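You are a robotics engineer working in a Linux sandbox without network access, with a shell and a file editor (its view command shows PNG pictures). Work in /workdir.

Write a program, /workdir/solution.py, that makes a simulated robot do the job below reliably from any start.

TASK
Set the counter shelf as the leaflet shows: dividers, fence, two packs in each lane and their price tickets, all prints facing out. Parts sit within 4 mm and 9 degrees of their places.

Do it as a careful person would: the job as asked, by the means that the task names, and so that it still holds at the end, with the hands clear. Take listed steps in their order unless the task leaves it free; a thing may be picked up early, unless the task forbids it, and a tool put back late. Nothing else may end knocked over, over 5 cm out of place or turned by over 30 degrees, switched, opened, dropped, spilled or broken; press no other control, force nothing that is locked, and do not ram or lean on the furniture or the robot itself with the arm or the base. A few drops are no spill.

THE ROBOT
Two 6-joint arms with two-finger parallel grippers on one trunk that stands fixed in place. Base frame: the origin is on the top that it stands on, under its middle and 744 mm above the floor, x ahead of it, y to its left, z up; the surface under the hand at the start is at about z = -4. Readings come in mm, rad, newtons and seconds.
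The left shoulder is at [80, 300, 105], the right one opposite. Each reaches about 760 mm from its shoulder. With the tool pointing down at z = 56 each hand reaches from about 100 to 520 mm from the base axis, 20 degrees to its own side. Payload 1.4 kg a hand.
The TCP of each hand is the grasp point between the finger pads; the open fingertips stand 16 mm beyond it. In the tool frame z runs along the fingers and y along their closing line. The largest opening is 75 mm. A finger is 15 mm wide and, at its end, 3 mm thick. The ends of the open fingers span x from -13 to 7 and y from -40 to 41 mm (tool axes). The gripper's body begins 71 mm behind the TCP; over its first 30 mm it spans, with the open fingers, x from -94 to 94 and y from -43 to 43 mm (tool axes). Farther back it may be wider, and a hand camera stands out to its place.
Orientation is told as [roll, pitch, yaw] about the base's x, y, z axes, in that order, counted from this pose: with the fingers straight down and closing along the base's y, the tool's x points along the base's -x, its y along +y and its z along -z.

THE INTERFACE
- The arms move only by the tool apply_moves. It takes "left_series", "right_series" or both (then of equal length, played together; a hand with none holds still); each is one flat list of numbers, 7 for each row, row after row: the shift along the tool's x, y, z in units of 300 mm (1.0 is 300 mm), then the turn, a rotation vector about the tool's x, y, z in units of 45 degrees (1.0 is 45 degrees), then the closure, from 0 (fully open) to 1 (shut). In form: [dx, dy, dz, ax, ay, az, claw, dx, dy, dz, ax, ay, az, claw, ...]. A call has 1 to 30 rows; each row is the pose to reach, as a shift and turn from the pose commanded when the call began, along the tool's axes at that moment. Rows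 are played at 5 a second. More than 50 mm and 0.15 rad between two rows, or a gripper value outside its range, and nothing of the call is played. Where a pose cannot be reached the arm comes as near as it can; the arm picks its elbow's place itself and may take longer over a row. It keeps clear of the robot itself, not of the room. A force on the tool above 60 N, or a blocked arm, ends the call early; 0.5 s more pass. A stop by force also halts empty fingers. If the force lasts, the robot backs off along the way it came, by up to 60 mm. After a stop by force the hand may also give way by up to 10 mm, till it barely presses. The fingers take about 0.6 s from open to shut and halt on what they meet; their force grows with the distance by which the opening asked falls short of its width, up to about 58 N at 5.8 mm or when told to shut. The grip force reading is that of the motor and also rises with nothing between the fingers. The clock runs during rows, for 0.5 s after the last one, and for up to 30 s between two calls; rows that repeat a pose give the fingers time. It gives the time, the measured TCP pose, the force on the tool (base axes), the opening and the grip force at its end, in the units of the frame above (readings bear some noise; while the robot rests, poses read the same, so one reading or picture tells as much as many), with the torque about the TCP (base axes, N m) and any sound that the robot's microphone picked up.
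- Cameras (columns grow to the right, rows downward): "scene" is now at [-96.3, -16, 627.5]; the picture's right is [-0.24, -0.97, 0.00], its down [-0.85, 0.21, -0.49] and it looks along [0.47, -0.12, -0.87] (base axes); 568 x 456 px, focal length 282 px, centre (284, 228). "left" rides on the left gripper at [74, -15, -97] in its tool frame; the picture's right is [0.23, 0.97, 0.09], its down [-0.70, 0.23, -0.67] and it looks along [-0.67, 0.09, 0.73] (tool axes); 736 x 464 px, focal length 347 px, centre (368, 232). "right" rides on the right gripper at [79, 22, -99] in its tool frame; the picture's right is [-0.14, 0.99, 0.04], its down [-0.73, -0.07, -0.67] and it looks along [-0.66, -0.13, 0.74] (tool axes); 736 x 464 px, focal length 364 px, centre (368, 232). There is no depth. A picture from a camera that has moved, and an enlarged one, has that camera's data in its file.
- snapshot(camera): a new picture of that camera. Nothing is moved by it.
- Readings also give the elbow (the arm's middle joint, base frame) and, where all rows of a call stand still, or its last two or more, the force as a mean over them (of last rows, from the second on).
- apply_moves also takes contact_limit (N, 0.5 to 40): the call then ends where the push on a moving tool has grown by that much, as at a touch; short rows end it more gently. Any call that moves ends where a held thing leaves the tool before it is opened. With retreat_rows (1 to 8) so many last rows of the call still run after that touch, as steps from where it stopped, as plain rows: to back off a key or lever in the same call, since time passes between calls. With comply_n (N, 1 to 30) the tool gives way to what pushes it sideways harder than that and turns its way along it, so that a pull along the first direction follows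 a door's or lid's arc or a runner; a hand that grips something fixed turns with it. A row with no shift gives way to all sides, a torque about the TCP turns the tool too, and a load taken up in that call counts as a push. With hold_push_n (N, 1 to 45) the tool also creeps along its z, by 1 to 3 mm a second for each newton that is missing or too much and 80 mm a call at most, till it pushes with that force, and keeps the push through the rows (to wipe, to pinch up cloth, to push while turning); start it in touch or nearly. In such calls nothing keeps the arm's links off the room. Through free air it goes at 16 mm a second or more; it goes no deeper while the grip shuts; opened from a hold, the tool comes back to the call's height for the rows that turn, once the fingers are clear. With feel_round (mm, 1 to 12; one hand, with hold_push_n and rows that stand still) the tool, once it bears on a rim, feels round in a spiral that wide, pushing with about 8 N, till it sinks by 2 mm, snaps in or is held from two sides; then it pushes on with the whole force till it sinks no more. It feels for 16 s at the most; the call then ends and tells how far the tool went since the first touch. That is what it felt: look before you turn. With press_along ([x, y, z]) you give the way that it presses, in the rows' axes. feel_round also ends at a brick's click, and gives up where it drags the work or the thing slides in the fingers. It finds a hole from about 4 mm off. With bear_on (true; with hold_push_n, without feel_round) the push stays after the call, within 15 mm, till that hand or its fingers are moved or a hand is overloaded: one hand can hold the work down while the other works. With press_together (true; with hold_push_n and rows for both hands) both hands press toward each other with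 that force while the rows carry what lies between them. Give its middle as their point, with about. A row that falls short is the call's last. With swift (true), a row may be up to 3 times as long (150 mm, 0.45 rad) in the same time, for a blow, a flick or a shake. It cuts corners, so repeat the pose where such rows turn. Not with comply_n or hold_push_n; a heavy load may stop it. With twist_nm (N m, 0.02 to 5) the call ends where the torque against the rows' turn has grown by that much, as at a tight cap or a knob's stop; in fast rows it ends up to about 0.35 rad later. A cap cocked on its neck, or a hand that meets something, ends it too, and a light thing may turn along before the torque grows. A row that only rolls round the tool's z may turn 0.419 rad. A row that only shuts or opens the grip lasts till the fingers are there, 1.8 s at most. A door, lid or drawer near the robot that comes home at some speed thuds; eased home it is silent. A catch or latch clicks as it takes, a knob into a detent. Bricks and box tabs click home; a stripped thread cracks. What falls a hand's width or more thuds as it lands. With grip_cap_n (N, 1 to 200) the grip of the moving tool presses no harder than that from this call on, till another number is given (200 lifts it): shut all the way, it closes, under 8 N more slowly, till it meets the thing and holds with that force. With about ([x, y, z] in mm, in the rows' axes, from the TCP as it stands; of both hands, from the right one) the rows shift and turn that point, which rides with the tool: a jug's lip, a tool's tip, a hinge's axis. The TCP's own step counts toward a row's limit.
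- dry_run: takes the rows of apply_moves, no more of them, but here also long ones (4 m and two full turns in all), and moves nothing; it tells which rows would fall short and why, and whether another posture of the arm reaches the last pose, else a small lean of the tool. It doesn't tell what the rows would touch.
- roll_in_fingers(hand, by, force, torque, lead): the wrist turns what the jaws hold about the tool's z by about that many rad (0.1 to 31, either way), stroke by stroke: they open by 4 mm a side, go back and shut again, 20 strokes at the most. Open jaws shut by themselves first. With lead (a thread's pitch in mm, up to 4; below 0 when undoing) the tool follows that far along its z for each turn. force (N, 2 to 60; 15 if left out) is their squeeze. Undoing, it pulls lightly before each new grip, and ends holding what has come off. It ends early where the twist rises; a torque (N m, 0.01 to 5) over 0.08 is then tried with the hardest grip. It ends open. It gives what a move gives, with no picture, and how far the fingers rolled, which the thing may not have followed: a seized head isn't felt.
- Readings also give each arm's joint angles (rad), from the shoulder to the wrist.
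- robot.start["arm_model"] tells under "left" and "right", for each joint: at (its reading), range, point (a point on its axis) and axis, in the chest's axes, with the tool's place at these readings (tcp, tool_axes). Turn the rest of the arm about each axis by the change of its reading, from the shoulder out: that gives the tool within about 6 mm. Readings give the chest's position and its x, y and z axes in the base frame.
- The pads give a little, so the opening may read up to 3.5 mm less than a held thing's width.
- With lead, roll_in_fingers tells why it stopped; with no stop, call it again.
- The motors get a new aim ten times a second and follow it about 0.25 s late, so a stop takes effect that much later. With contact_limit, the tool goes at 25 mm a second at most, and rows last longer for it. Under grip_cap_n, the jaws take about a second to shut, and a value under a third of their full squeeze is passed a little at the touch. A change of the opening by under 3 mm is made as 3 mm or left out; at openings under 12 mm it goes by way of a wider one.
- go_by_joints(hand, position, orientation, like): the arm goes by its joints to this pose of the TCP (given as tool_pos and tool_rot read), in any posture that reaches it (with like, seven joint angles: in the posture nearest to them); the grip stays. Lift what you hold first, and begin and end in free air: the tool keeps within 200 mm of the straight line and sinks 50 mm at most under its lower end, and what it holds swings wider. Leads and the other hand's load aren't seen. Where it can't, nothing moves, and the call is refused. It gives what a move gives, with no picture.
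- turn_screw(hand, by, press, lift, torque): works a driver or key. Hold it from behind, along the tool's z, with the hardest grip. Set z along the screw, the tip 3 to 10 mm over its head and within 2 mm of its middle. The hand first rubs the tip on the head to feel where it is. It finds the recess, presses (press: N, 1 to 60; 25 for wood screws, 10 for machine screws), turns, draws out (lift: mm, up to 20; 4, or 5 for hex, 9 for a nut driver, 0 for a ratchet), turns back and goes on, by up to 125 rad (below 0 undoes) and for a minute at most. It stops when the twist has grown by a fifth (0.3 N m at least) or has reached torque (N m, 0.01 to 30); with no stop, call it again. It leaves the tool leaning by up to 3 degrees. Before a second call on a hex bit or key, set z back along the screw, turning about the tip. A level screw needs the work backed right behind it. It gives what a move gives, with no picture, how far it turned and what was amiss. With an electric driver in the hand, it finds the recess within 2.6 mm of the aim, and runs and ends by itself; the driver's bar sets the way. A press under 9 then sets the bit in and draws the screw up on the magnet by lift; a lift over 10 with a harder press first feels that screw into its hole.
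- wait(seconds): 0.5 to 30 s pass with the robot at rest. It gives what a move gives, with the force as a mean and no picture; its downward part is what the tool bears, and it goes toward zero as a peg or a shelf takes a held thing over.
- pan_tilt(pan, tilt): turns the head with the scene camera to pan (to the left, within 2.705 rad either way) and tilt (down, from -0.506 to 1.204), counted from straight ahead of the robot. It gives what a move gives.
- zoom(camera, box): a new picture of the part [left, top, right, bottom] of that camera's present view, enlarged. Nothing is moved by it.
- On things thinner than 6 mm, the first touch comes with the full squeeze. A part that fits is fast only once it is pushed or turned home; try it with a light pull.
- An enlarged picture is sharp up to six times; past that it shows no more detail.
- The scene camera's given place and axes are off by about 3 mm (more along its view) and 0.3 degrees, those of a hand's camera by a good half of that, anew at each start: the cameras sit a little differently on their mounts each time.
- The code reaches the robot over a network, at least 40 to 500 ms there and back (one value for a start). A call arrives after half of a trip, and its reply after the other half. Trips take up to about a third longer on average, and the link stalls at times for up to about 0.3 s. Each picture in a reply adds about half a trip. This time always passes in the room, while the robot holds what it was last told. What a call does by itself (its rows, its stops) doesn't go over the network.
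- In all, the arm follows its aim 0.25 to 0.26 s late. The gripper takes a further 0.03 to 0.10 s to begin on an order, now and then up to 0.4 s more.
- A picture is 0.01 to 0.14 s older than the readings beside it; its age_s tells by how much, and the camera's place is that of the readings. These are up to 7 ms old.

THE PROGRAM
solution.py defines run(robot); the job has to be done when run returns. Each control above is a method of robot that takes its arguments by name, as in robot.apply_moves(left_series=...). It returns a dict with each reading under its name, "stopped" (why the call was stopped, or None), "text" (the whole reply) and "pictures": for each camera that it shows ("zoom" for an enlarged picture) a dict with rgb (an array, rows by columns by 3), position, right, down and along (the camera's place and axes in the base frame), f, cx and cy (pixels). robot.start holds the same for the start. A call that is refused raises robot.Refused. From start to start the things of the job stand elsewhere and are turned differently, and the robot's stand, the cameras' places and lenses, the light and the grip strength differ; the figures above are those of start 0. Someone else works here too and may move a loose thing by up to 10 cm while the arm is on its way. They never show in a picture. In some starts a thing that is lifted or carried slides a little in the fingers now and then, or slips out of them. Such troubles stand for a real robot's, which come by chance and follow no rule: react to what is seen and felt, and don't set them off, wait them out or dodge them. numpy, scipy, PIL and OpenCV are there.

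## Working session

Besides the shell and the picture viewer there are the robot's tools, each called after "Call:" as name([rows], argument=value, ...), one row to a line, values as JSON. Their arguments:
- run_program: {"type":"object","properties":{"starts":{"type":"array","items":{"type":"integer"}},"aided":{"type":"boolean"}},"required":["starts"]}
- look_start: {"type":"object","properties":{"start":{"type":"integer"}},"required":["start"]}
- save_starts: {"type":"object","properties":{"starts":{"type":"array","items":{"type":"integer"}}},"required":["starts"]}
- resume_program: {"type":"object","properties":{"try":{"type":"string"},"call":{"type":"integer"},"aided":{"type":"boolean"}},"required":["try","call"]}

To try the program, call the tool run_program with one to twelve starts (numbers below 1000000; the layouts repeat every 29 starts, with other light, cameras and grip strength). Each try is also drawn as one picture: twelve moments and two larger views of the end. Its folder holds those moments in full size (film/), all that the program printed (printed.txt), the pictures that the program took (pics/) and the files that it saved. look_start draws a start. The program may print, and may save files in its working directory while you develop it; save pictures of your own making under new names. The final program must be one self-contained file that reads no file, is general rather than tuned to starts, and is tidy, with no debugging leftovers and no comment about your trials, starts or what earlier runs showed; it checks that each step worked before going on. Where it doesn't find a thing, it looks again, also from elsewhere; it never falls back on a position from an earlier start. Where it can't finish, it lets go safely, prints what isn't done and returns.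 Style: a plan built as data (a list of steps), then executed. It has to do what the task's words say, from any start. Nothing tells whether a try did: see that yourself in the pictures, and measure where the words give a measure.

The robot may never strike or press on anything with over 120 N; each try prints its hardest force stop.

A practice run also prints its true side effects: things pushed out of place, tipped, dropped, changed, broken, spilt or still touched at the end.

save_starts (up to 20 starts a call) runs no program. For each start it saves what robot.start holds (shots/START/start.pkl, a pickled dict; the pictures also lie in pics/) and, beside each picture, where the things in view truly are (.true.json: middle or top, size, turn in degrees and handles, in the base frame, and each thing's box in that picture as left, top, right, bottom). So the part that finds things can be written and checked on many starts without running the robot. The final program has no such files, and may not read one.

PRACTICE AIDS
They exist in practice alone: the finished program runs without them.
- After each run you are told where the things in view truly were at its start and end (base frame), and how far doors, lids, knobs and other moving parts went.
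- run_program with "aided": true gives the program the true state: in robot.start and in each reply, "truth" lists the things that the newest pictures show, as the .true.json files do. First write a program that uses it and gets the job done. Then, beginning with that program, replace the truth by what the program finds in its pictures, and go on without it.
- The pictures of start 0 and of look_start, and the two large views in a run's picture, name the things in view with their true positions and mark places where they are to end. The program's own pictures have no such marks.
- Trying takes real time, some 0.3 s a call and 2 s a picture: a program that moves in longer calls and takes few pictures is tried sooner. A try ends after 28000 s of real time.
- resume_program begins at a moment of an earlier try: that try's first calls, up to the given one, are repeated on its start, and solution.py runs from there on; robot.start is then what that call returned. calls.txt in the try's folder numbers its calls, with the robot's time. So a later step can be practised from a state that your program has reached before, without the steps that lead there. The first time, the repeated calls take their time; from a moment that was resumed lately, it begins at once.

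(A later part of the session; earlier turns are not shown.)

```bash
cd /workdir && cat src/50_arm.py src/70_rig.py src/75_work.py
```

```text
# ---------------------------------------------------------------------------
# An arm, and where it truly is
# ---------------------------------------------------------------------------

# Expected errors: joint zeros (6), sag of shoulder and elbow (2), place (3), lean (2) and scale of the stand.
# Then shifts and turns: of the camera on its bracket, of the tool as it is just now, and of a held part.
ERROR_SPREAD = np.repeat([0.03, 0.006, 7.0, 0.004, 0.008, 1.3, 0.003, 1.8, 0.005, 0], [6, 2, 3, 2, 1, 3, 3, 3, 3, 6])
BRACKET, PASSING, SLIDE = slice(14, 20), slice(20, 26), slice(26, 32)
# How a part may have shifted and turned between the fingers, in the tool's axes.
SLIDING = np.r_[np.zeros(26), 1.0, 0.3, 1.0, 0.003, 0.02, 0.003]
# Where else to look for it: how far it may have dropped and swung.
SLIDE_DROPS, SLIDE_SWINGS = (0, 5, 11), (0, -0.12, 0.12, -0.24, 0.24)


def nudge(change):
    return pose(change[:3], rot_of(change[3:]))


class Arm:
    """Maps between postures as read and poses in the world, and learns that map from pictures (a Kalman filter)."""

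    def __init__(self, hand, mount, is_allowed):
        self.hand, self.mount, self.base = hand, mount, ARM_BASE[hand]
        self.is_allowed = is_allowed  # tells whether the robot lets an arm take a posture
        self.q = self.opening = None
        self.part = self.grasp = None  # what the hand holds, and its pose in the tool's frame when it was taken
        self.forget()

    def forget(self):
        self.errors, self.covariance, self.sightings = 0 * ERROR_SPREAD, np.diag(ERROR_SPREAD ** 2), 0

    def arrive(self, q):
        """The farther the arm has gone, the less is left of the tool's passing error."""
        kept = np.ones_like(self.errors)
        kept[PASSING] = 0.96 * math.exp(-way_length([q if self.q is None else self.q, q]) / 600)
        self.q, self.errors = q, kept * self.errors
        self.covariance = np.outer(kept, kept) * self.covariance + np.diag((1 - kept ** 2) * ERROR_SPREAD ** 2)

    def hold(self, part, grasp=None):
        self.part, self.grasp = part, grasp
        self.errors[SLIDE] = self.covariance[SLIDE] = self.covariance[:, SLIDE] = 0
        self.covariance += np.diag(0.8 * SLIDING) ** 2

    @staticmethod
    def bend(q, errors):
        upper, fore = math.sin(q[1]), math.sin(q[1] + q[2] - FOREARM_BEND)
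        return errors[:6] + (0, errors[6] * (upper + 0.7 * fore), errors[7] * fore, 0, 0, 0)

    def tool(self, q=None, errors=None):
        q, errors = self.q if q is None else q, self.errors if errors is None else errors
        tool, lean, passing = forward(self.hand, q + self.bend(q, errors)), rot_of((*errors[11:13], 0)), errors[PASSING]
        position = self.base + errors[8:11] + passing[:3] + (1 + errors[13]) * lean @ (tool[:3, 3] - self.base)
        return pose(position, rot_of(passing[3:]) @ lean @ tool[:3, :3])

    def camera(self, q=None, errors=None):
        return self.tool(q, errors) @ self.mount @ nudge((self.errors if errors is None else errors)[BRACKET])

    def held(self, errors=None):
        """The held part's pose in the tool's frame."""
        return nudge((self.errors if errors is None else errors)[SLIDE]) @ self.grasp

    def load(self):
        return self.part.body(self.held()) if self.part else Boxes()

    def reach(self, tool, margin=0.0):
        """The posture that brings the tool to this pose, or None."""
        errors, passing, lean = self.errors, self.errors[PASSING], rot_of((*self.errors[11:13], 0))
        position = self.base + lean.T @ (tool[:3, 3] - self.base - errors[8:11] - passing[:3]) / (1 + errors[13])
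        bent = posture(self.hand, pose(position, lean.T @ rot_of(-passing[3:]) @ tool[:3, :3]), -0.2)
        if bent is None:
            return None
        q = bent - self.bend(bent - errors[:6], errors)
        return q if min((np.minimum(q, bent) - Q_LOW).min(), (Q_HIGH - np.maximum(q, bent)).min()) >= margin else None

    def reach_leaning(self, tool, pivot, most, margin=0.03):
        """As reach, but the tool may lean outward about the pivot, by as little as will do."""
        across = unit(np.cross(tool[:3, 3] - self.base, UP))
        for lean in np.arange(0, most + 1e-6, 0.025):
            q = self.reach(pose(pivot, rot_of(lean * across)) @ pose(-pivot) @ tool, margin)
            if q is not None:
                return q
        return None

    def rates(self, seems, pivot):
        """How a pose that depends on the errors shifts, and turns about the pivot, with each of them."""
        undo, steps = inverse(seems(self.errors)), np.maximum(0.01 * ERROR_SPREAD, 1e-4)
        moves = np.array([seems(self.errors + step) @ undo for step in np.diag(steps)])
        return np.hstack([moves[:, :3] @ (*pivot, 1) - pivot, moves[:, (2, 0, 1), (1, 2, 0)]]).T / steps

    def doubt(self, q):
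        """The variance of the TCP's place in this posture, as the hand's camera would judge it."""
        rates = self.rates(lambda errors: self.camera(q, errors), self.tool(q)[:3, 3])[:3]
        return np.trace(rates @ self.covariance @ rates.T)

    def learn(self, view, shape, scale, seems, noise, blockers):
        """Learn from a shape whose pose in the view is seems(errors). Returns the fit."""
        tcp = self.tool()[:3, 3]
        rates = self.rates(seems, tcp)
        gain = self.covariance @ rates.T
        spread = rates @ gain + np.diag(np.repeat([noise, noise / 350], 3) ** 2)
        loose = np.vstack([np.linalg.cholesky(spread), np.zeros(6)])
        fit = Fit([view], shape, seems(self.errors), scale, loose, tcp, blockers)
        if fit.search(5000 if self.sightings < 4 else 800).verdict:
            information = fit.information[:6, :6]
            self.errors = self.errors + gain @ np.linalg.solve(spread, fit.change[:6])
            learnt = gain @ information @ np.linalg.solve(np.eye(6) + spread @ information, gain.T)
            self.covariance = self.covariance - (learnt + learnt.T) / 2
        return fit

    def locate(self, view, scenery, noise):
        """Learn from how the hand's view shows scenery whose places are known this well. Returns the verdict."""
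        fit = self.learn(view, scenery, 1.0, lambda errors: view.at @ inverse(self.camera(None, errors)), noise,
                         self.load().placed(self.tool()).grown(2.5))
        view.move_to(self.camera())
        verdict = fit.verdict if fit.seen > 150 else None
        self.sightings += bool(verdict)
        return verdict

    def watch_part(self, hand_view, scene_view, blockers):
        """Learn from how the views show the held part, which now and then slides far. Returns their verdicts."""
        def in_scene(errors):
            return self.tool(None, errors) @ self.held(errors)

        def in_hand(errors):
            return hand_view.at @ inverse(self.camera(None, errors)) @ in_scene(errors)

        errors, covariance, outcomes = self.errors, self.covariance, []
        down = -self.tool()[2, :3] * (1, 0, 1)
        for slid, drop, swing in ((False, 0, 0), *itertools.product([True], SLIDE_DROPS, SLIDE_SWINGS)):
            self.errors, self.covariance = errors.copy(), covariance + np.diag((2.5 if slid else 0.3) * SLIDING) ** 2
            self.errors[SLIDE] += (*drop * down, 0, swing, 0)
            fits = [self.learn(view, self.part.shape, self.part.scale, seems, noise, blockers)
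                    for view, seems, noise in ((hand_view, in_hand, 0.3), (scene_view, in_scene, 0.6))]
            support = (sum(fit.support * fit.seen for fit in fits) + 10 - 6 * slid) / (sum(fit.seen for fit in fits) + 20)
            rarity = 0.02 * slid + 0.002 * np.linalg.norm((self.errors - errors)[SLIDE] / SLIDING[SLIDE])
            outcomes.append((support - rarity, self.errors, self.covariance, fits))
        _, self.errors, self.covariance, fits = max(outcomes, key=lambda each: each[0])
        return [fit.verdict for fit in fits]


# ---------------------------------------------------------------------------
# Driving the robot
# ---------------------------------------------------------------------------

# How far friction lets each joint trail its aim. Shaking the aim by this much brings the joint onto it.
FRICTION = np.array([4, 18, -14, 11, 12, 10]) / 1000
# How far each joint gives under a torque, in rad for each N mm.
COMPLIANCE = 1e-3 / np.array([80, 80, 80, 25, 25, 25])
EMPTY_LIFT = 0.3


class Setback(Exception):
    """Something went otherwise than planned; the job takes stock and tries again."""


class Rig:
    """The robot's controls, in terms of postures and views."""

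    def __init__(self, robot):
        self.robot, self.pictures = robot, robot.start["pictures"]
        mounts = [inverse(forward(hand, self.posture_in(robot.start, hand))) @ camera_pose(self.pictures[hand])
                  for hand in HANDS]
        self.arms = [Arm(hand, mount, self.is_allowed) for hand, mount in zip(HANDS, mounts)]
        self.read(robot.start)
        self.aim = {arm: arm.q for arm in self.arms}
        self.trim = {arm: UP * EMPTY_LIFT for arm in self.arms}  # a shift in x and y, and a lift in N
        self.closure = dict.fromkeys(self.arms, 0.0)
        self.adrift = set(self.arms)  # the arms whose aims are only roughly known

    @staticmethod
    def posture_in(reply, hand):
        j, side = reply[f"{hand}_joint angles"], 1 if hand == "left" else -1
        return np.array([-side * j[0], j[1], j[3], j[4], side * (j[5] - math.pi / 2), side * j[6]])

    def read(self, reply):
        for arm in self.arms:
            arm.arrive(self.posture_in(reply, arm.hand))
            arm.opening = reply[f"{arm.hand}_gripper_width"]
        return reply

    def wake(self, arm):
        """Raise an arm from where it starts, and park it."""
        self.pin(arm, arm.q - (0, 0.12, 0, 0, 0, 0))
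        q = self.aim[arm]
        self.travel(arm, [q, np.array([q[0], q[1] - 0.4, 1.25, 1.3, 0, q[5]]), PARKED])

    def pin(self, arm, q):
        """Go by the joints to a posture close by, so that the arm's aim is known exactly."""
        tool = forward(arm.hand, q)
        position, angles = tool[:3, 3], Rotation.from_matrix(tool[:3, :3] @ TOOL_DOWN).as_euler("xyz")
        with suppress(self.robot.Refused):
            self.read(self.robot.go_by_joints(hand=arm.hand, position=position.tolist(), orientation=angles.tolist()))
            self.aim[arm] = q
            self.adrift.discard(arm)

    def series(self, arm, postures):
        rows, undo = [], inverse(forward(arm.hand, self.aim[arm]))
        for q in postures:
            step = undo @ forward(arm.hand, q)
            rows += [*step[:3, 3] / 300, *vector_of(step[:3, :3]) * 4 / math.pi, self.closure[arm]]
        return {f"{arm.hand}_series": list(map(float, rows))}

    def is_allowed(self, arm, q):
        corners = self.aim[arm], READY, np.r_[q[0], 0.25, 1.6, 1.1, q[4:]], q
        way = [each for a, b in zip(corners, corners[1:]) for each in np.linspace(a, b, 4)[1:]]
        way += [q - FRICTION / 2, q + FRICTION / 2]
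        with suppress(self.robot.Refused):
            return "short" not in self.robot.dry_run(**self.series(arm, way))["text"]
        return False

    def play(self, arm, postures, **options):
        for first in range(0, len(postures), 30):
            some = postures[first:first + 30]
            try:
                reply = self.read(self.robot.apply_moves(**self.series(arm, some), **options))
            except self.robot.Refused as refusal:
                raise Setback(f"a move was refused: {refusal}") from refusal
            ends_short = f" {len(some)} (row" in reply["text"] or way_length([arm.q, some[-1]]) > 15
            trouble = reply["stopped"] or ("out of reach" in reply["text"] and ends_short and "it fell short")
            self.aim[arm] = some[-1]
            if trouble:
                self.aim, self.adrift = {each: each.q for each in self.arms}, set(self.arms)
                raise Setback(f"the {arm.hand} arm: {trouble}")

    def trimmed(self, arm, q):
        """The aim that brings the arm to this posture in spite of its sag."""
        rates, (x, y, lift) = jacobian(arm.hand, q), self.trim[arm]
        shift = np.linalg.lstsq(rates, [x, y, 0, 0, 0, 0], rcond=None)[0].clip(-0.04, 0.04)
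        return (q + shift + COMPLIANCE * rates[2] * lift).clip(Q_LOW, Q_HIGH)

    def follow(self, arm, postures):
        self.play(arm, [self.trimmed(arm, q) for q in postures])

    def travel(self, arm, corners):
        if arm in self.adrift:
            self.pin(arm, self.trimmed(arm, arm.q))
        corners = [self.aim[arm], *corners[1:]]
        self.follow(arm, [q for a, b in zip(corners, corners[1:]) for q in steps_between(arm.hand, a, b)])

    def glide(self, arm, postures):
        """Go slowly through these postures, shaking off the joints' friction. Returns how far off the last it rests."""
        strengths = np.r_[np.ones(len(postures)), np.linspace(1.5, 0.45, 8), 0]
        shakes = np.outer(strengths * (-1.0) ** np.arange(len(strengths)), FRICTION)
        self.follow(arm, [*postures, *[postures[-1]] * 9] + shakes)
        return (arm.tool() - arm.tool(postures[-1]))[:3, 3]

    def settle(self, arm, postures):
        """Glide through free air, and learn from how far off the arm came to rest."""
        off = self.glide(arm, postures)
        if np.any(np.abs(off) > (8, 8, 18)):
            raise Setback(f"something holds the {arm.hand} arm back")
        steady = 0.8 * off - 0.5 * off.clip((-1, -1, -2), (1, 1, 2))
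        give = COMPLIANCE @ jacobian(arm.hand, arm.q)[2] ** 2
        self.trim[arm] = (self.trim[arm] - steady / (1, 1, give)).clip((-5, -5, -1), (5, 5, 4))

    def bear(self, arm, weight):
        self.trim[arm][2] = EMPTY_LIFT + weight

    def unload(self, arm):
        arm.hold(None)
        self.bear(arm, 0)

    def open_to(self, arm, opening, force=200):
        self.closure[arm] = 1 - min(opening / FULL_OPENING, 1.0)
        self.play(arm, [self.aim[arm]] * 3, grip_cap_n=force)

    def body(self):
        """The robot as it stands now."""
        return POLE + joined(stand_body(arm.hand) + arm_body(arm.hand, arm.q + arm.bend(arm.q, arm.errors)).grown(5)
                             + gripper_body(arm.opening, arm.mount[:3, 3]).placed(arm.tool()).grown(2)
                             for arm in self.arms)

    def hand_view(self, arm):
        picture = self.robot.snapshot(camera=arm.hand)["pictures"][arm.hand]
        fingers = fingers_body(arm.opening).placed(arm.tool()).grown(1.5)
        return View(picture, arm.camera(), fingers + POLE + joined(
            stand_body(each.hand) + arm_body(each.hand, each.q)[:3] for each in self.arms))

    def zoom(self, corner, share):
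        size = np.array(self.pictures["scene"]["rgb"].shape[1::-1])
        box = np.r_[corner * size, (corner + share) * size]
        return self.robot.zoom(camera="scene", box=box.tolist())["pictures"]["zoom"]

    def close_view(self, body):
        """The scene camera's view, enlarged round these boxes."""
        whole = View(self.pictures["scene"])
        places = whole.pixels(body.corners().reshape(-1, 3)) / whole.size
        share = np.clip(np.ptp(places, axis=0).max(), 1 / 6, 1)
        corner = ((places.min(axis=0) + places.max(axis=0) - share) / 2).clip(0, 1 - share)
        return View(self.zoom(corner, share), blockers=self.body())

    def overview(self):
        return View(self.robot.snapshot(camera="scene")["pictures"]["scene"], blockers=self.body())

    def sharp_overview(self):
        """The scene camera's whole view, pieced together from enlarged pictures."""
        tiles = [[self.zoom(np.array([column, row]) / 4, 0.25) for column in range(4)] for row in range(4)]
        pieced = {**tiles[0][0], "rgb": np.vstack([np.hstack([tile["rgb"] for tile in row]) for row in tiles])}
        return View(pieced, blockers=self.body())


# ---------------------------------------------------------------------------
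# Taking and placing
# ---------------------------------------------------------------------------

GRIP_FORCE = {"pack": 14, "divider": 35, "fence": 45, "ticket": 30}
WEIGHT = {"pack": 0.9, "divider": 0.2, "fence": 0.4, "ticket": 0.1}
# From this height on a part is so far in its slot that it slides home when it is let go.
SLIDES_HOME = {"divider": 6.0, "fence": 6.5, "ticket": 3.5}
# Where to aim, along and across a part, at each try to set it down.
AIMS = np.array([(0, 0, 0), (0, 0, 0), (0, 1.2, 0), (0, -1.2, 0), (1.8, 0, 0), (-1.8, 0, 0)])


class Worker(Scout):
    """Carries out moves."""

    def __init__(self, robot):
        super().__init__(robot)
        self.move = None
        self.way_out = None  # the shift that frees the hand, while it is among things

    @property
    def is_holding(self):
        return any(arm.part for arm in self.rig.arms)

    def postures(self, site):
        postures = site.postures(self.move.arm, self.move.grip, margin=0.02, lean=0.1)
        if postures is None:
            raise Setback(f"the {self.move.arm.hand} arm can't reach")
        return postures

    def open_at(self, site):
        """Open the fingers as far as the room at this site allows."""
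        arm, width = self.move.arm, self.move.grip.width
        space = Room(self.world, arm, [self.move.part]).gaps(self.postures(site)[:2], width + LEAST_PLAY)[:, 1].min()
        self.rig.open_to(arm, width + np.clip(space + LEAST_PLAY / 2, LEAST_PLAY, MOST_PLAY))

    def fingers_hold(self):
        width = self.move.grip.width
        return max(1.5, width - 5) < self.move.arm.opening < width + 3

    def find_again(self, spread):
        """Check that the part to be taken is where the move has it."""
        arm, part, planned = self.move.arm, self.move.part, self.move.part.at
        view = self.look(arm)
        if (not self.refit(part, [view], spread)
                and self.refit(part, [view, self.scene_view_of(part, planned)], spread) is False):
            self.world.lose(part)
            raise Setback(f"the {part} is not where it was")
        self.world.note_facing(view, [part])
        if gap(planned, part.at)[1] > 1:
            raise Setback(f"the {part} faces the other way")

    def take(self, move):
        """Go to a part, close in on it by the hand's camera, grip it and lift it clear."""
        arm, part, grip = move.arm, move.part, move.grip
        self.move = move
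        self.arrive(arm, self.postures(move.source)[1])
        self.open_at(move.source)
        self.find_again(3.5)
        self.way_out, aim = move.source.way_out(grip), grip.tool @ move.source.slant
        for shift, across in ((move.source.way_out(grip, 6), 2), (0 * UP, 1.3)):
            for _ in range(3):
                self.rig.settle(arm, self.line(arm, shifted(part.at @ aim, shift), FINGERTIP, 4))
                self.find_again(1.5)
                off = np.abs((inverse(arm.tool()) @ shifted(part.at @ aim, shift))[:3, 3]) / (3, across, 2.5)
                if off.max() < 1:
                    break
            if off.max() > 3:
                raise Setback(f"the fingers don't get round the {part}")
        self.close_on_part()
        tool = arm.tool()
        self.rig.settle(arm, self.line(arm, shifted(tool, move.source.entry), self.foot, 3))
        self.rig.follow(arm, self.line(arm, shifted(tool, move.source.hover), self.foot, 8))
        self.way_out = None

    def close_on_part(self):
        """The fingers bring the part into their middle plane, and leave it as it lies in that plane."""
        arm, part, planned = self.move.arm, self.move.part, inverse(self.move.grip.tool)
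        seen = inverse(arm.tool()) @ part.at
        self.rig.open_to(arm, 0, GRIP_FORCE[part.kind])
        self.world.put(part, None)
        if not self.fingers_hold():
            self.open_at(self.move.source)
            raise Setback(f"the fingers missed the {part}")
        swing = vector_of(seen[:3, :3] @ planned[:3, :3].T)[1]
        arm.hold(part, pose(seen[:3, 3] * (1, 0, 1), rot_y(swing) @ planned[:3, :3]))
        self.rig.bear(arm, WEIGHT[part.kind])

    @property
    def foot(self):
        """The middle of the held part's underside, in the tool's frame."""
        return apply(self.move.arm.held(), -UP * self.move.part.half[2])

    def scene_view_of(self, part, at):
        return self.world.balance(self.rig.close_view(part.body(at).grown(70)))

    def views_at(self, site):
        """The hand's view and the scene camera's view of a site."""
        if site.seat is None:
            return [self.look(self.move.arm), self.scene_view_of(self.move.part, site.at)]
        scene = self.world.balance(self.watch_shelf())
        return [self.look_at_shelf(self.move.arm), scene]

    def check_hold(self):
        """Measure where the held part is."""
        arm, views = self.move.arm, self.views_at(self.move.target)
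        verdicts = arm.watch_part(*views, bodies(self.world.known))
        if not self.fingers_hold() or (False in verdicts and True not in verdicts):
            raise Setback(f"the {arm.part} is not seen in the fingers")

    def goal(self, shift):
        """The pose of the tool that has the held part so far from its target."""
        site = self.move.target
        at = site.at if site.seat is None else self.world.shelf.at @ site.seat
        return shifted(at @ inverse(self.move.arm.held()), shift)

    def misses(self, shift):
        """How far each corner of the held part's foot is off this goal: along, across and up."""
        arm = self.move.arm
        corners = apply(arm.held(), SIGNS[::2] * arm.part.half)
        return (apply(arm.tool(), corners) - apply(self.goal(shift), corners)) @ self.move.target.at[:3, :3]

    def glide_to(self, shift):
        """Bring the held part so far from its target. Returns how far above that the hand stays."""
        return self.rig.glide(self.move.arm, self.line(self.move.arm, self.goal(shift), self.foot, 2.5))[2]

    def line_up(self, aside):
        arm, site = self.move.arm, self.move.target
        for _ in range(4):
            self.rig.settle(arm, self.line(arm, self.goal(site.entry + aside), self.foot, 4))
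            self.check_hold()
            if np.all(np.abs(self.misses(site.entry + aside)) < ((1.3, 1.0, 4) if site.slotted else (2, 2, 5))):
                break
        self.way_out = site.entry

    def lower(self, aside, *depths):
        """Lower the held part till it bears, to each of these depths below its target in turn."""
        start = self.move.target.entry[2]
        for height in (*np.linspace(start, -depths[0], 2 + int(start / 11))[1:-1], *np.negative(depths)):
            lag = self.glide_to(height * UP + aside)
            if lag > 6 or (self.move.target.slotted and height + lag < 1.5):
                break
        return height + lag

    def push_into_slot(self, aside):
        self.lower(aside, 1, 4)
        self.check_hold()
        return self.misses(0 * UP)[:, 2].max() < SLIDES_HOME[self.move.part.kind]

    def stand_on_table(self, aside):
        height = self.lower(aside, 1, 5, 9, 13)
        self.glide_to(height * UP + aside)
        return height < 10

    def stand_in_lane(self, aside):
        if self.lower(aside, -2) > 7:
            return False
        shift = aside + 2 * UP
        for _ in range(2):
            self.check_hold()
            for _ in range(5):
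                off = self.move.target.at[:3, :3] @ self.misses(1.2 * UP).mean(axis=0)
                if np.linalg.norm(off[:2]) < 1 and off[2] < 2:
                    break
                shift = shift - 0.4 * off.clip(-2, 2)
                self.glide_to(shift)
        return np.all(np.abs(self.misses(0 * UP).mean(axis=0)) < (2, 2, 4.5))

    def leave(self, move):
        """Carry the held part to the move's target, set it down there, let go and see that it stays."""
        site, self.move = move.target, move
        set_down = self.push_into_slot if site.slotted else self.stand_on_table if site.seat is None else self.stand_in_lane
        self.arrive(move.arm, self.postures(site)[3])
        self.check_hold()
        for aside in AIMS @ site.at[:3, :3].T:
            self.line_up(aside)
            if set_down(aside):
                return self.let_go()
        raise Setback(f"the {move.part} doesn't go into its place")

    def let_go(self):
        world, arm, part, site = self.world, self.move.arm, self.move.part, self.move.target
        tool, spread = arm.tool(), 0.7 if site.slotted else 1.5
        guesses = [self.goal(0 * UP) @ arm.held()] + site.slotted * [tool @ arm.held()]
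        self.open_at(site)
        self.rig.unload(arm)
        world.put(part, guesses[0])
        self.way_out = None
        self.rig.glide(arm, self.line(arm, shifted(tool, site.way_out(self.move.grip)), FINGERTIP, 3))
        views = self.views_at(site)
        if not self.refit(part, views, spread, guesses):
            views = [self.inspect(part), self.scene_view_of(part, part.at)]
            if self.refit(part, views, spread, guesses) is False:
                world.put(part, None)
                raise Setback(f"the {part} didn't stay where it was put")
        world.note_facing(views[0], [part])

    def lay_down(self):
        """Lower the held part till it bears on whatever is below, let go and withdraw."""
        arm = self.move.arm
        tool, part = arm.tool(), arm.part
        for depth in np.arange(10, tool[2, 3] - TABLE, 10):
            if self.rig.glide(arm, self.line(arm, shifted(tool, -UP * depth), FINGERTIP, 3))[2] > 6:
                break
        part.last = arm.tool() @ arm.held()
        self.rig.open_to(arm, self.move.grip.width + LEAST_PLAY)
        self.rig.unload(arm)
        self.rig.glide(arm, self.line(arm, shifted(arm.tool(), UP * 45), FINGERTIP, 3))

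    def back_off(self):
        """After a setback, see whether the part is still held, and draw the hand out from among the things."""
        if self.move is None:
            return
        arm, way, self.way_out = self.move.arm, self.way_out, None
        self.move.part.failed_grips.append(self.move.grip)
        if arm.part and not self.fingers_hold():
            print(f"The {arm.part} has slipped out of the fingers.")
            arm.part.last = arm.tool() @ arm.held()
            self.rig.unload(arm)
        with suppress(Setback):
            if way is not None:
                self.rig.glide(arm, self.line(arm, shifted(arm.tool(), way), FINGERTIP, 3))
```

```bash
cd /workdir && cat src/74_scout.py; cat exp/dbg.py; cat dev/mkd.sh
```

```text
# ---------------------------------------------------------------------------
# Going about and looking round
# ---------------------------------------------------------------------------

ENOUGH_SIGHTINGS, SURE = 5, 0.7
# The share of a part's edges that must show for it to be taken as seen.
LEAST_SUPPORT = {"pack": 0.6, "ticket": 0.55, "fence": 0.45, "divider": 0.3}


class Scout:
    """Moves the arms through free air, and keeps what is known of the table up to date."""

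    def __init__(self, robot):
        self.rig, self.world = Rig(robot), World()
        self.random = np.random.default_rng(0)
        self.unseen = np.ones(GRID[::10, ::10].shape[:2])
        self.given_up = []  # the parts that the last survey didn't find

    def go(self, arm, goal, margin=24.0):
        """Take one arm to a posture; the other one is parked first."""
        for other in self.rig.arms:
            if other is not arm and goal is not PARKED and way_length([other.q, PARKED]) > 40:
                self.go(other, PARKED)
        route = Room(self.world, arm).route(arm.q, goal, arm.opening, arm.load(), margin)
        if route is None:
            raise Setback(f"the {arm.hand} arm finds no free way")
        self.rig.travel(arm, route)

    def arrive(self, arm, goal):
        """Go to a posture among the things. If the shelf looks amiss from there, make way for the scene camera."""
        self.go(arm, goal)
        self.watch_shelf()
        shelf, blockers = self.world.shelf, bodies(self.world.parts) + arm.load().placed(arm.tool()).grown(2.5)
        fit = Fit([self.look(arm)], shelf.shape, shelf.at, shelf.scale, freedom((1, 1, 1)), blockers=blockers).refine()
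        if fit.seen > 100 and fit.support < 0.5:
            self.park()
            self.watch_shelf()
            self.go(arm, goal)

    def park(self):
        for arm in self.rig.arms:
            self.go(arm, PARKED)

    def line(self, arm, goal, pivot, step):
        """Postures on the straight way of the tool to a pose. Out of reach, it leans about the pivot (tool frame)."""
        start, postures = arm.tool(), []
        distance, angle = gap(start, goal)
        for share in np.linspace(0, 1, 2 + int(max(distance, 150 * angle) / step))[1:]:
            tool = between(start @ pose(pivot), goal @ pose(pivot), share)
            postures.append(arm.reach_leaning(tool @ pose(-pivot), tool[:3, 3], 0.4, 0.03))
        if any(q is None for q in postures):
            raise Setback(f"the {arm.hand} arm can't reach")
        return postures

    def survey(self):
        """Find whatever is missing: with the scene camera, and then with the hands' cameras."""
        world = self.world
        self.park()
        for aside in (PARKED, STRETCHED):
            if aside is PARKED or world.missing:
                for arm in self.rig.arms:
                    self.rig.travel(arm, [arm.q, aside])
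                view = world.balance(self.rig.sharp_overview())
                world.take_in_fixtures(view, self.rig.overview())
                if world.lanes:
                    self.take_in(view, 0.1)
        for arm in self.rig.arms:
            self.rig.travel(arm, [arm.q, PARKED])
        if not world.lanes:
            raise Setback("the shelf or its leaflet is not to be seen")
        for _ in range(6):
            if world.missing:
                self.search()
        self.given_up = world.missing

    def take_in(self, view, left):
        self.world.take_in_parts(view)
        points = level(TABLE + 40, 10)
        self.unseen[view.sees(points.reshape(-1, 3), bodies(self.world.known)).reshape(self.unseen.shape)] *= left

    def search(self):
        """Look with a hand's camera where a missing part is likeliest to be."""
        world, points = self.world, level(TABLE + 40, 10)
        weights = self.unseen * np.exp(-(np.linalg.norm(points - world.shelf.at[:3, 3], axis=-1) / 330) ** 2)
        if any(part.kind != "pack" for part in world.missing):
            weights *= 1 + 30 * world.racks[::10, ::10]
        weights[shadow(bodies((world.shelf, world.leaflet)) + world.walls, TABLE)[::10, ::10]] = 0
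        weights[points[..., 0] < -60] = 0
        points, weights = points[weights > 0.02 * weights.max()], weights[weights > 0.02 * weights.max()]
        blockers = bodies(world.known)

        def merit(view):
            return weights @ (view.sees(points, blockers, 30) & (np.linalg.norm(points - view.eye, axis=1) < 420))

        self.take_in(self.look(self.go_to_lookout(merit)), 0.05)

    def hunt(self, part):
        """Look for a lost part round where it was last, from more and more sides, till two finds agree."""
        world, spot, finds = self.world, np.array([*part.last[:2, 3], TABLE + 20]), []
        part.last, part.front, part.top = None, 0.0, 0.0
        self.park()
        views = [world.balance(self.rig.close_view(Boxes(spot, np.eye(3), (BOUNCE, BOUNCE, 20))))]
        for _ in range(5):
            points = part.body(finds).grown(8).corners()[0] if finds else self.random.normal(spot, (80, 80, 0), (60, 3))
            views.append(self.look_anew(points, views))
            merit, at = find_anyhow(views, part, world.known, spot, finds)
            if merit > (0.55 if part.shape.faint else 0.42) and finds and gap(finds[0], at)[0] < 6:
                world.take_in_fallen(part, at)
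                break
            finds = [at] if merit > 0.3 else []
        for other in world.loose:
            if gap(other.at, pose(spot))[0] < BOUNCE:
                self.refit(other, views, 1.5)
        for view in views:
            world.note_facing(view, [part])

    def look_anew(self, points, views):
        """A hand's view of these points, from a side from which the earlier views haven't shown them."""
        blockers = bodies(self.world.known)
        earlier = [(unit(view.eye - points), view.sees(points, blockers)) for view in views]

        def merit(view):
            sights = view.eye - points
            news = np.prod([np.where(seen, np.linalg.norm(unit(sights) - sight, axis=1).clip(max=0.8), 1)
                            for sight, seen in earlier], axis=0)
            return np.mean(view.sees(points, blockers, 40) * news / np.linalg.norm(sights, axis=1))

        return self.look(self.go_to_lookout(merit))

    def lookouts(self, arm, merit):
        """Postures with the hand well above everything, the best first, each with its merit."""
        out = []
        for q in self.random.uniform((-2, -0.6, 0.9, 0.7, -0.5, -1.9), (2, 0.7, 1.9, 1.45, 0.5, 1.9), (1200, 6)):
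            tool = arm.tool(q)
            if 180 < tool[2, 3] < 280 and tool[2, 2] < -0.6:
                fingers = fingers_body(arm.opening).placed(tool)
                out.append((merit(View(self.rig.pictures[arm.hand], arm.camera(q), POLE + fingers)), q))
        room, margin = Room(self.world, arm), 35 if arm.sightings else 59
        return ((value, q) for value, q in sorted(out, key=lambda each: -each[0])
                if np.all(room.gaps([q], arm.opening) >= (0, margin, margin - 3, 40, 10)))

    def go_to_lookout(self, merit):
        """Take the arm that can have the best view to where it has it. Returns that arm."""
        _, q, arm = max(((*next(self.lookouts(arm, merit), (-1, READY)), arm) for arm in self.rig.arms),
                        key=lambda each: each[0])
        self.calibrate(arm)
        self.go(arm, q)
        return arm

    def calibrate(self, arm):
        """Let an arm learn where it truly is, by looking at the known things from varied postures."""
        points = self.world.scenery(self.world.known).rows[::12, :3]

        def merit(view):
            return np.sum(view.shows(points, 50) / np.linalg.norm(points - view.eye, axis=1).clip(330) ** 2)

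        for _ in range(3 * ENOUGH_SIGHTINGS):
            sightings = arm.sightings
            if sightings >= ENOUGH_SIGHTINGS:
                return
            good = [q for _, q in itertools.islice(self.lookouts(arm, merit), 1 + 10 * sightings)] or [READY]
            self.go(arm, max(good, key=arm.doubt), 30 if sightings else 50)
            self.watch_shelf()
            self.look(arm)
            if arm.sightings == sightings < 3:
                arm.forget()
        raise Setback(f"the {arm.hand} arm can't tell where it is")

    def look(self, arm):
        """The hand's view, set right by the known things in it."""
        view, world = self.rig.hand_view(arm), self.world
        things = [thing for thing in world.known if arm.sightings < ENOUGH_SIGHTINGS or thing is not world.leaflet]
        arm.locate(view, world.scenery(things), 1.5)
        return world.balance(view)

    def look_at_shelf(self, arm):
        """The hand's view, set right by the shelf above all."""
        view, world = self.look(arm), self.world
        slotted = [part for part in world.parts if part.seat is not None and part.kind != "pack"]
        if arm.locate(view, world.scenery([world.shelf, *slotted]), 0.3) is False:
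            raise Setback("the hand's camera doesn't find the shelf")
        return view

    def watch_shelf(self):
        """Follow the shelf with the scene camera, whose view is returned."""
        world, shelf, before = self.world, self.world.shelf, self.world.shelf.at
        blockers = bodies(world.parts) + joined(arm.load().placed(arm.tool()) for arm in self.rig.arms)

        def fit_from(at, spread):
            return Fit([view], shelf.shape, at, shelf.scale, spread * freedom((1, 1, 0), (0, 0, 0.005)),
                       blockers=blockers.grown(1.5)).search(500, 2)

        view = self.rig.close_view(shelf.body().grown(10))
        fit = fit_from(before, 2)
        if fit.seen > 150 and fit.support < 0.65:
            view = world.balance(self.rig.close_view(shelf.body().grown(90)))
            guesses = [before @ pose((x, 0, 0)) for x in (0, -LANE_PITCH, LANE_PITCH)]
            fit = max((fit_from(at, 4) for at in guesses + header_guesses(view, shelf, shelf.scale)),
                      key=lambda each: (each.support - 0.3) * each.seen)
            if fit.support < 0.5:
                raise Setback("the scene camera doesn't find the shelf")
        if fit.seen > 150:
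            world.move_shelf(fit.at)
        distance, angle = gap(before, shelf.at)
        if distance + 140 * angle > 5:
            raise Setback("the shelf has been moved")
        return view

    def watch_loose_parts(self):
        """Note as missing the coloured parts that the scene camera no longer sees where they stood."""
        view = self.world.balance(self.rig.overview())
        for part in self.world.loose:
            blockers = bodies(self.world.known, [part])
            if (part.kind == "pack" and view.sees(part.body().corners()[0, 1::2], blockers).all()
                    and paint(view, part, part.at, blockers, 6)[0] < 0.5):
                self.world.put(part, None)

    def refit(self, part, views, spread, guesses=()):
        """Correct a resting part's pose by these views. Returns whether they show it there; None if they can't."""
        blockers, fits = bodies(self.world.known, [part]), []
        rise = 0.3 + spread / 2 * (part.seat is None)
        loose = freedom((spread, spread, rise), (0.005, 0.005, spread / 2 / part.half[0]))
        if np.linalg.norm(lean_of(part.at)) > 0.06:
            loose = tumbling(part, part.at, 0.7 * spread)
        for width, at in itertools.product((1, 3), guesses or [part.at]):
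            if width == 1 or max(fit.support for fit in fits) < LEAST_SUPPORT[part.kind] + 0.1:
                fits.append(Fit(views, part.shape, at, part.scale, loose * (width, width, 1, 1, 1, width),
                                blockers=blockers).search(800 * width, 3))
                fits[-1].support -= 0.04 * (width - 1)
        fit = max(fits, key=lambda each: each.merit)
        if fit.verdict is None:
            return None
        if fit.support < LEAST_SUPPORT[part.kind] or all(paint(view, part, fit.at, blockers, 6)[0] < 0.5 for view in views):
            return False
        self.world.put(part, fit.at)
        return True

    def inspect(self, part):
        """A hand's view from where one of the part's faces is seen best."""
        corners = apply(part.at, SIGNS[1::2] * part.half * (1, 1, 0.3 if part.top > SURE else -0.6))
        blockers = bodies(self.world.known, [part])

        def merit(view):
            eye = apply(inverse(part.at), view.eye)
            return view.sees(corners, blockers, 40).mean() ** 3 * abs(eye[1]) / (eye @ eye)

        return self.look(self.go_to_lookout(merit))

    def check_facing(self, part):
        """Make sure which side of a part is its front, and which its top."""
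        for _ in range(4):
            unsure = [each for each in self.world.loose if each.kind in PRINTED_BANDS and min(each.front, each.top) < SURE]
            if part in unsure:
                view = self.inspect(part)
                self.world.note_facing(view, [each for each in unsure if self.refit(each, [view], 1.5)])

    def review(self):
        """Measure anew where the parts in the shelf are, from above and with the scene camera."""
        world, shelf = self.world, self.world.shelf
        points, blockers = apply(shelf.at, shelf.shape.rows[::12, :3] * shelf.scale), bodies(world.known).grown(-1)

        def merit(view):
            return view.sees(points, blockers, 20).mean() ** 2 / np.linalg.norm(view.eye - shelf.at[:3, 3])

        views = [self.look_at_shelf(self.go_to_lookout(merit))]
        self.park()
        views.append(world.balance(self.watch_shelf()))
        for part in world.parts:
            if part.seat is not None:
                self.refit(part, views, 2.0 if part.kind == "pack" else 0.5)


# ---- debug layer (not in the final file)
import pickle, traceback, time
np.set_printoptions(precision=1, suppress=True, linewidth=220)
class D: w=None; t=0; n=0; truth=[]; fit=None; calls=0; last=None; limit=99; steps=0
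def _wrap(cls,name,after):
    f=getattr(cls,name)
    def g(self,*a,**k):
        try: r=f(self,*a,**k)
        except Setback: after(self,'FAIL',*a,**k); raise
        after(self,r,*a,**k); return r
    setattr(cls,name,g)
def _p6(T): return np.r_[T[:3,3],np.degrees(vector_of(T[:3,:3]))]
def _say(*a):
    with open('log.txt','a') as f: _print(f'{D.t:6.0f} c{D.calls}',*a,file=f)
_print=print
def print(*a,**k): _say('PRINT',*a)
_KIND={'shelf divider':'divider','front fence':'fence','tape pack':'red pack','crayon box':'yellow pack','chalk box':'blue pack','glue stick pack':'orange pack'}
class _Spy:
    def __init__(s,r): s._r=r; s.start=r.start; s.Refused=r.Refused
    def __getattr__(s,n):
        f=getattr(s._r,n)
        def g(*a,**k):
            D.calls+=1; r=f(*a,**k)
            with open('replies.pkl','ab') as o: pickle.dump((D.calls,n,k,{a:b for a,b in r.items() if a not in('pictures','truth')},{c:{a:b for a,b in p.items() if a!='rgb'} for c,p in r.get('pictures',{}).items()}),o)
            if r.get('truth'):
                D.truth=r['truth']
                with open('truth.txt','a') as o: _print(D.calls,__import__('json').dumps(r['truth']),file=o)
            if r.get('stopped'): _say('STOPPED',r['stopped'])
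            for line in r.get('text','').splitlines():
                if any(w in line.lower() for w in ('sound','thud','click','heard')): _say('SOUND',line[:200])
            return r
        return g
def _judge(robot):
    seen=[]
    w=D.w.world; rig=D.w.rig
    if not w.lanes: return
    for part in ([(85,120),(-70,-55),(20,50)],[(85,120),(-190,-60),(20,50)],[(-160,160),(-80,80),(0,130)]):
        rig.close_view(boxes(part).placed(w.shelf.at,w.shelf.scale)); t=D.truth
        for x in (t['things'] if isinstance(t,dict) else t):
            if not any(x['name']==y['name'] and np.allclose(x.get('centre',0),y.get('centre',0),atol=2) for y in seen): seen.append(x)
    sh=[x for x in seen if x['name']=='counter shelf']
    if not sh: return
    sh=sh[0]; k=sh['size'][0]/285.6; S=pose((*sh['centre'][:2],sh['foot_top_z'][0]),rot_z(math.radians(sh['yaw']))); out=[]; good=0
    for st in build_plan(w.lanes):
        name=(st.colour+' ' if st.colour else '')+st.kind; best=None
        for x in seen:
            if _KIND.get(x['name'],x['name'].replace(' price',''))==name:
                d=apply(inverse(S),x['centre'])-np.array([st.x*k,st.y*k,15*k+x['size'][2]/2]); a=(x['yaw']-sh['yaw']+180)%360-180
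                if st.kind in('divider','fence'): a=(a+90)%180-90
                if best is None or np.linalg.norm(d)<np.linalg.norm(best[0]): best=(d,a,x['tilt'])
        ok=best is not None and np.linalg.norm(best[0])<3.6 and abs(best[1])<8 and best[2]<8; good+=ok
        _say('JUDGE',name,best,ok)
        if not ok and len(out)<2: out.append(f'{name} {best and (best[0].round(1).tolist(),*best[1:])}')
    _print('judge',good,out[:5])
def _shot(fit,tag):
    D.n+=1
    for k,v in enumerate(fit.views):
        im=v.rgb.copy(); P,W,B,_=fit.edges(v)
        if len(P):
            _,o,c=v.edge_offsets(P,W,B,2); g=c*np.exp(-(o/1.2)**2)>.4
            for u,ok in zip(v.pixels(P),g): cv2.circle(im,tuple(map(int,u*16)),12,(0,255,0) if ok else (255,0,255),-1,cv2.LINE_AA,4)
        cv2.imwrite(f'f{D.n:03d}{tag}{k}.jpg',im[:,:,::-1],[1,80])
    return f'#{D.n} s{fit.support:.2f}/{fit.seen}'
def _set(s,r,*a,**k): D.fit=s
_wrap(Fit,'refine',_set); _wrap(Fit,'search',_set)
def _read(s,r,*a): D.t=r['time']; D.last=r
_wrap(Rig,'read',_read)
def _init(s,r,*a): D.w=s
_wrap(Worker,'__init__',_init)
def _err(part,at):
    """estimate minus truth, in the shelf's axes"""
    t=D.truth; t=t['things'] if isinstance(t,dict) else t; w=D.w.world
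    for x in t:
        if x['name']=='counter shelf' and 'centre' in x: D.sh=x
    c=[x for x in t if 'centre' in x and _KIND.get(x['name'],x['name'].replace(' price',''))==str(part)]
    if not c or at is None or not hasattr(D,'sh'): return ''
    k=D.sh['size'][0]/285.6; S=pose((*D.sh['centre'][:2],D.sh['centre'][2]-64*k),rot_z(math.radians(D.sh['yaw'])))
    mine=(inverse(w.shelf.at)@at)[:3,3]*k/w.shelf.scale
    d,x=min(((mine-apply(inverse(S),x['centre']),x) for x in c),key=lambda e:np.linalg.norm(e[0]))
    return f"ERR {d} t{x['tilt']}"
_ch=lambda:D.fit.change[:6]*[1,1,1,57,57,57]
_wrap(Arm,'locate',lambda s,r,v,sc,noise:_say('  locate' if noise>1 else '  shelf',s.hand[0],r,_shot(D.fit,'loc') if not r or s.sightings<6 or noise<1 else f's{D.fit.support:.2f}/{D.fit.seen}',_ch()))
_wrap(Arm,'watch_part',lambda s,r,*a:_say('  part',r,s.errors[SLIDE]*[1,1,1,57,57,57]))
_wrap(Scout,'watch_shelf',lambda s,r,*a:(r=='FAIL' or D.fit.support<.65 or np.abs(D.fit.change[:2]).max()>.6) and _say('  watch',_shot(D.fit,'w'),D.fit.change[[0,1,5]]*[1,1,57]))
_wrap(Scout,'refit',lambda s,r,p,*a,**k:_say('  refit',p,r,_shot(D.fit,'re'),_ch(),f'front {p.front:.1f}'+f' top {p.top:.1f}'*int(p.top<99),p.seat is not None and _p6(p.seat),_err(p,p.at)))
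def _hold(s,r,*a,**k):
    m=s.move; T=m.arm.tool()@m.arm.held()
    _say('  hold',m.part.kind,_p6(m.arm.held()@m.grip.tool),'foot',_p6(inverse(m.target.at@pose(-UP*m.part.half[2]))@T@pose(-UP*m.part.half[2])),_err(m.part,T),'F',D.last[m.arm.hand+'_force'])
_wrap(Worker,'check_hold',_hold)
_wrap(Rig,'glide',lambda s,r,arm,P:_say('  glide',len(P),'off',(arm.tool(arm.q)-arm.tool(P[-1]))[:3,3],'trim',s.trim[arm]))
_wrap(Rig,'open_to',lambda s,r,arm,o,*a:_say('  open',round(o,1),arm.opening,D.last[arm.hand+'_grasp_force']))
_wrap(Scout,'survey',lambda s,r,*a:_say('survey missing',[str(p) for p in s.world.missing]))
_wrap(Scout,'search',lambda s,r,*a:_say('search missing',[str(p) for p in s.world.missing]))
_wrap(Scout,'hunt',lambda s,r,p:_say('HUNT',p,p.at is not None and (p.at[:3,3].round(),p.at[2,:3].round(2).tolist()),f'top {p.top:.1f} front {p.front:.1f}',_err(p,p.at)))
_any=find_anyhow
def find_anyhow(views,p,*a):
    m,at=_any(views,p,*a); _say('  anyhow',p,len(views),round(m,2),at is not None and at[:3,3].round(),_err(p,at)); return m,at
_choose=choose_next_move
def choose_next_move(world,arms,parts,*a,**k):
    m=_choose(world,arms,parts,*a,**k); D.n+=1
    pickle.dump(_plain((world,arms,parts,a)),open(f'state{D.n:03d}.pkl','wb')) if m is None else 0
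    _say('MOVE',parts[0],m and (m.arm.hand,'shelf' if m.target.seat is not None else 'relay' if m.target.at[2,2]>.9 else 'roll',round(float(m.cost),1),m.source and m.source.at[:2,3].round().tolist(),m.target.at[:2,3].round().tolist(),'z',m.grip.tool[:3,2].round(2).tolist(),'y',m.grip.tool[:3,1].round().tolist()))
    return m
def _plain(o):
    if isinstance(o,(World,Arm,Thing,Boxes,Shape,Grip,Move,Site)): return {'__c':type(o).__name__,'__id':id(o),**{k:_plain(v) for k,v in vars(o).items() if k!='is_allowed'}}
    if isinstance(o,(list,tuple)): return [_plain(v) for v in o]
    return o
_carry=work_at
class _Stop(BaseException): pass
def work_at(worker,step,*a):
    if step.is_done(worker.world): return True
    if D.steps>=D.limit: raise _Stop
    D.steps+=1; r=_carry(worker,step,*a); _say('STEP',step.kind,step.colour,step.is_done(worker.world)); return r
_run=run
def run(robot):
    spy=_Spy(robot); pickle.dump(robot.start,open('start.pkl','wb'))
    try: _run(spy)
    except _Stop: pass
    except Exception: traceback.print_exc(file=__import__('sys').stdout,limit=-3); _say(traceback.format_exc())
    for a in D.w.rig.arms: _say(a.hand,a.errors[:20]*np.repeat([1000,1,1000,1,1000],[8,3,3,3,3]))
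    _print('cpu',round(time.process_time()),'calls',D.calls)
    if D.truth:
        _judge(robot); robot.pan_tilt(pan=2.6,tilt=-.5)
#!/bin/bash
cd /workdir; cat src/*.py exp/dbg.py > solution.py; echo "D.limit=${1:-99}" >> solution.py; python -c "import solution"
```

```bash
cd /workdir && for r in 028 029 030 031 032; do echo -n "$r: "; ls -d runs/${r}_* | sed 's/.*start//' | sort -n | while read s; do echo -n "$s($((s%29))):$(grep -h -o 'judge [0-9]*' runs/${r}_start$s/printed.txt | cut -d' ' -f2) "; done; echo; done; df -h /workdir | tail -1; du -sh runs; dev/mkd.sh; tail -2 solution.py
```

```text
028: 0(0): 
029: 5(5): 
030: 0(0): 
031: 0(0):14 4(4):15 7(7):15 14(14):15 
032: 29(0):14 30(1):15 35(6):15 37(8):16 40(11):15 41(12):14 42(13):15 44(15):15 46(17):15 47(18):14 48(19):12 53(24):14 
/dev/vda        252G   13G   69G  16% /
11G	runs
        _judge(robot); robot.pan_tilt(pan=2.6,tilt=-.5)
D.limit=99
```

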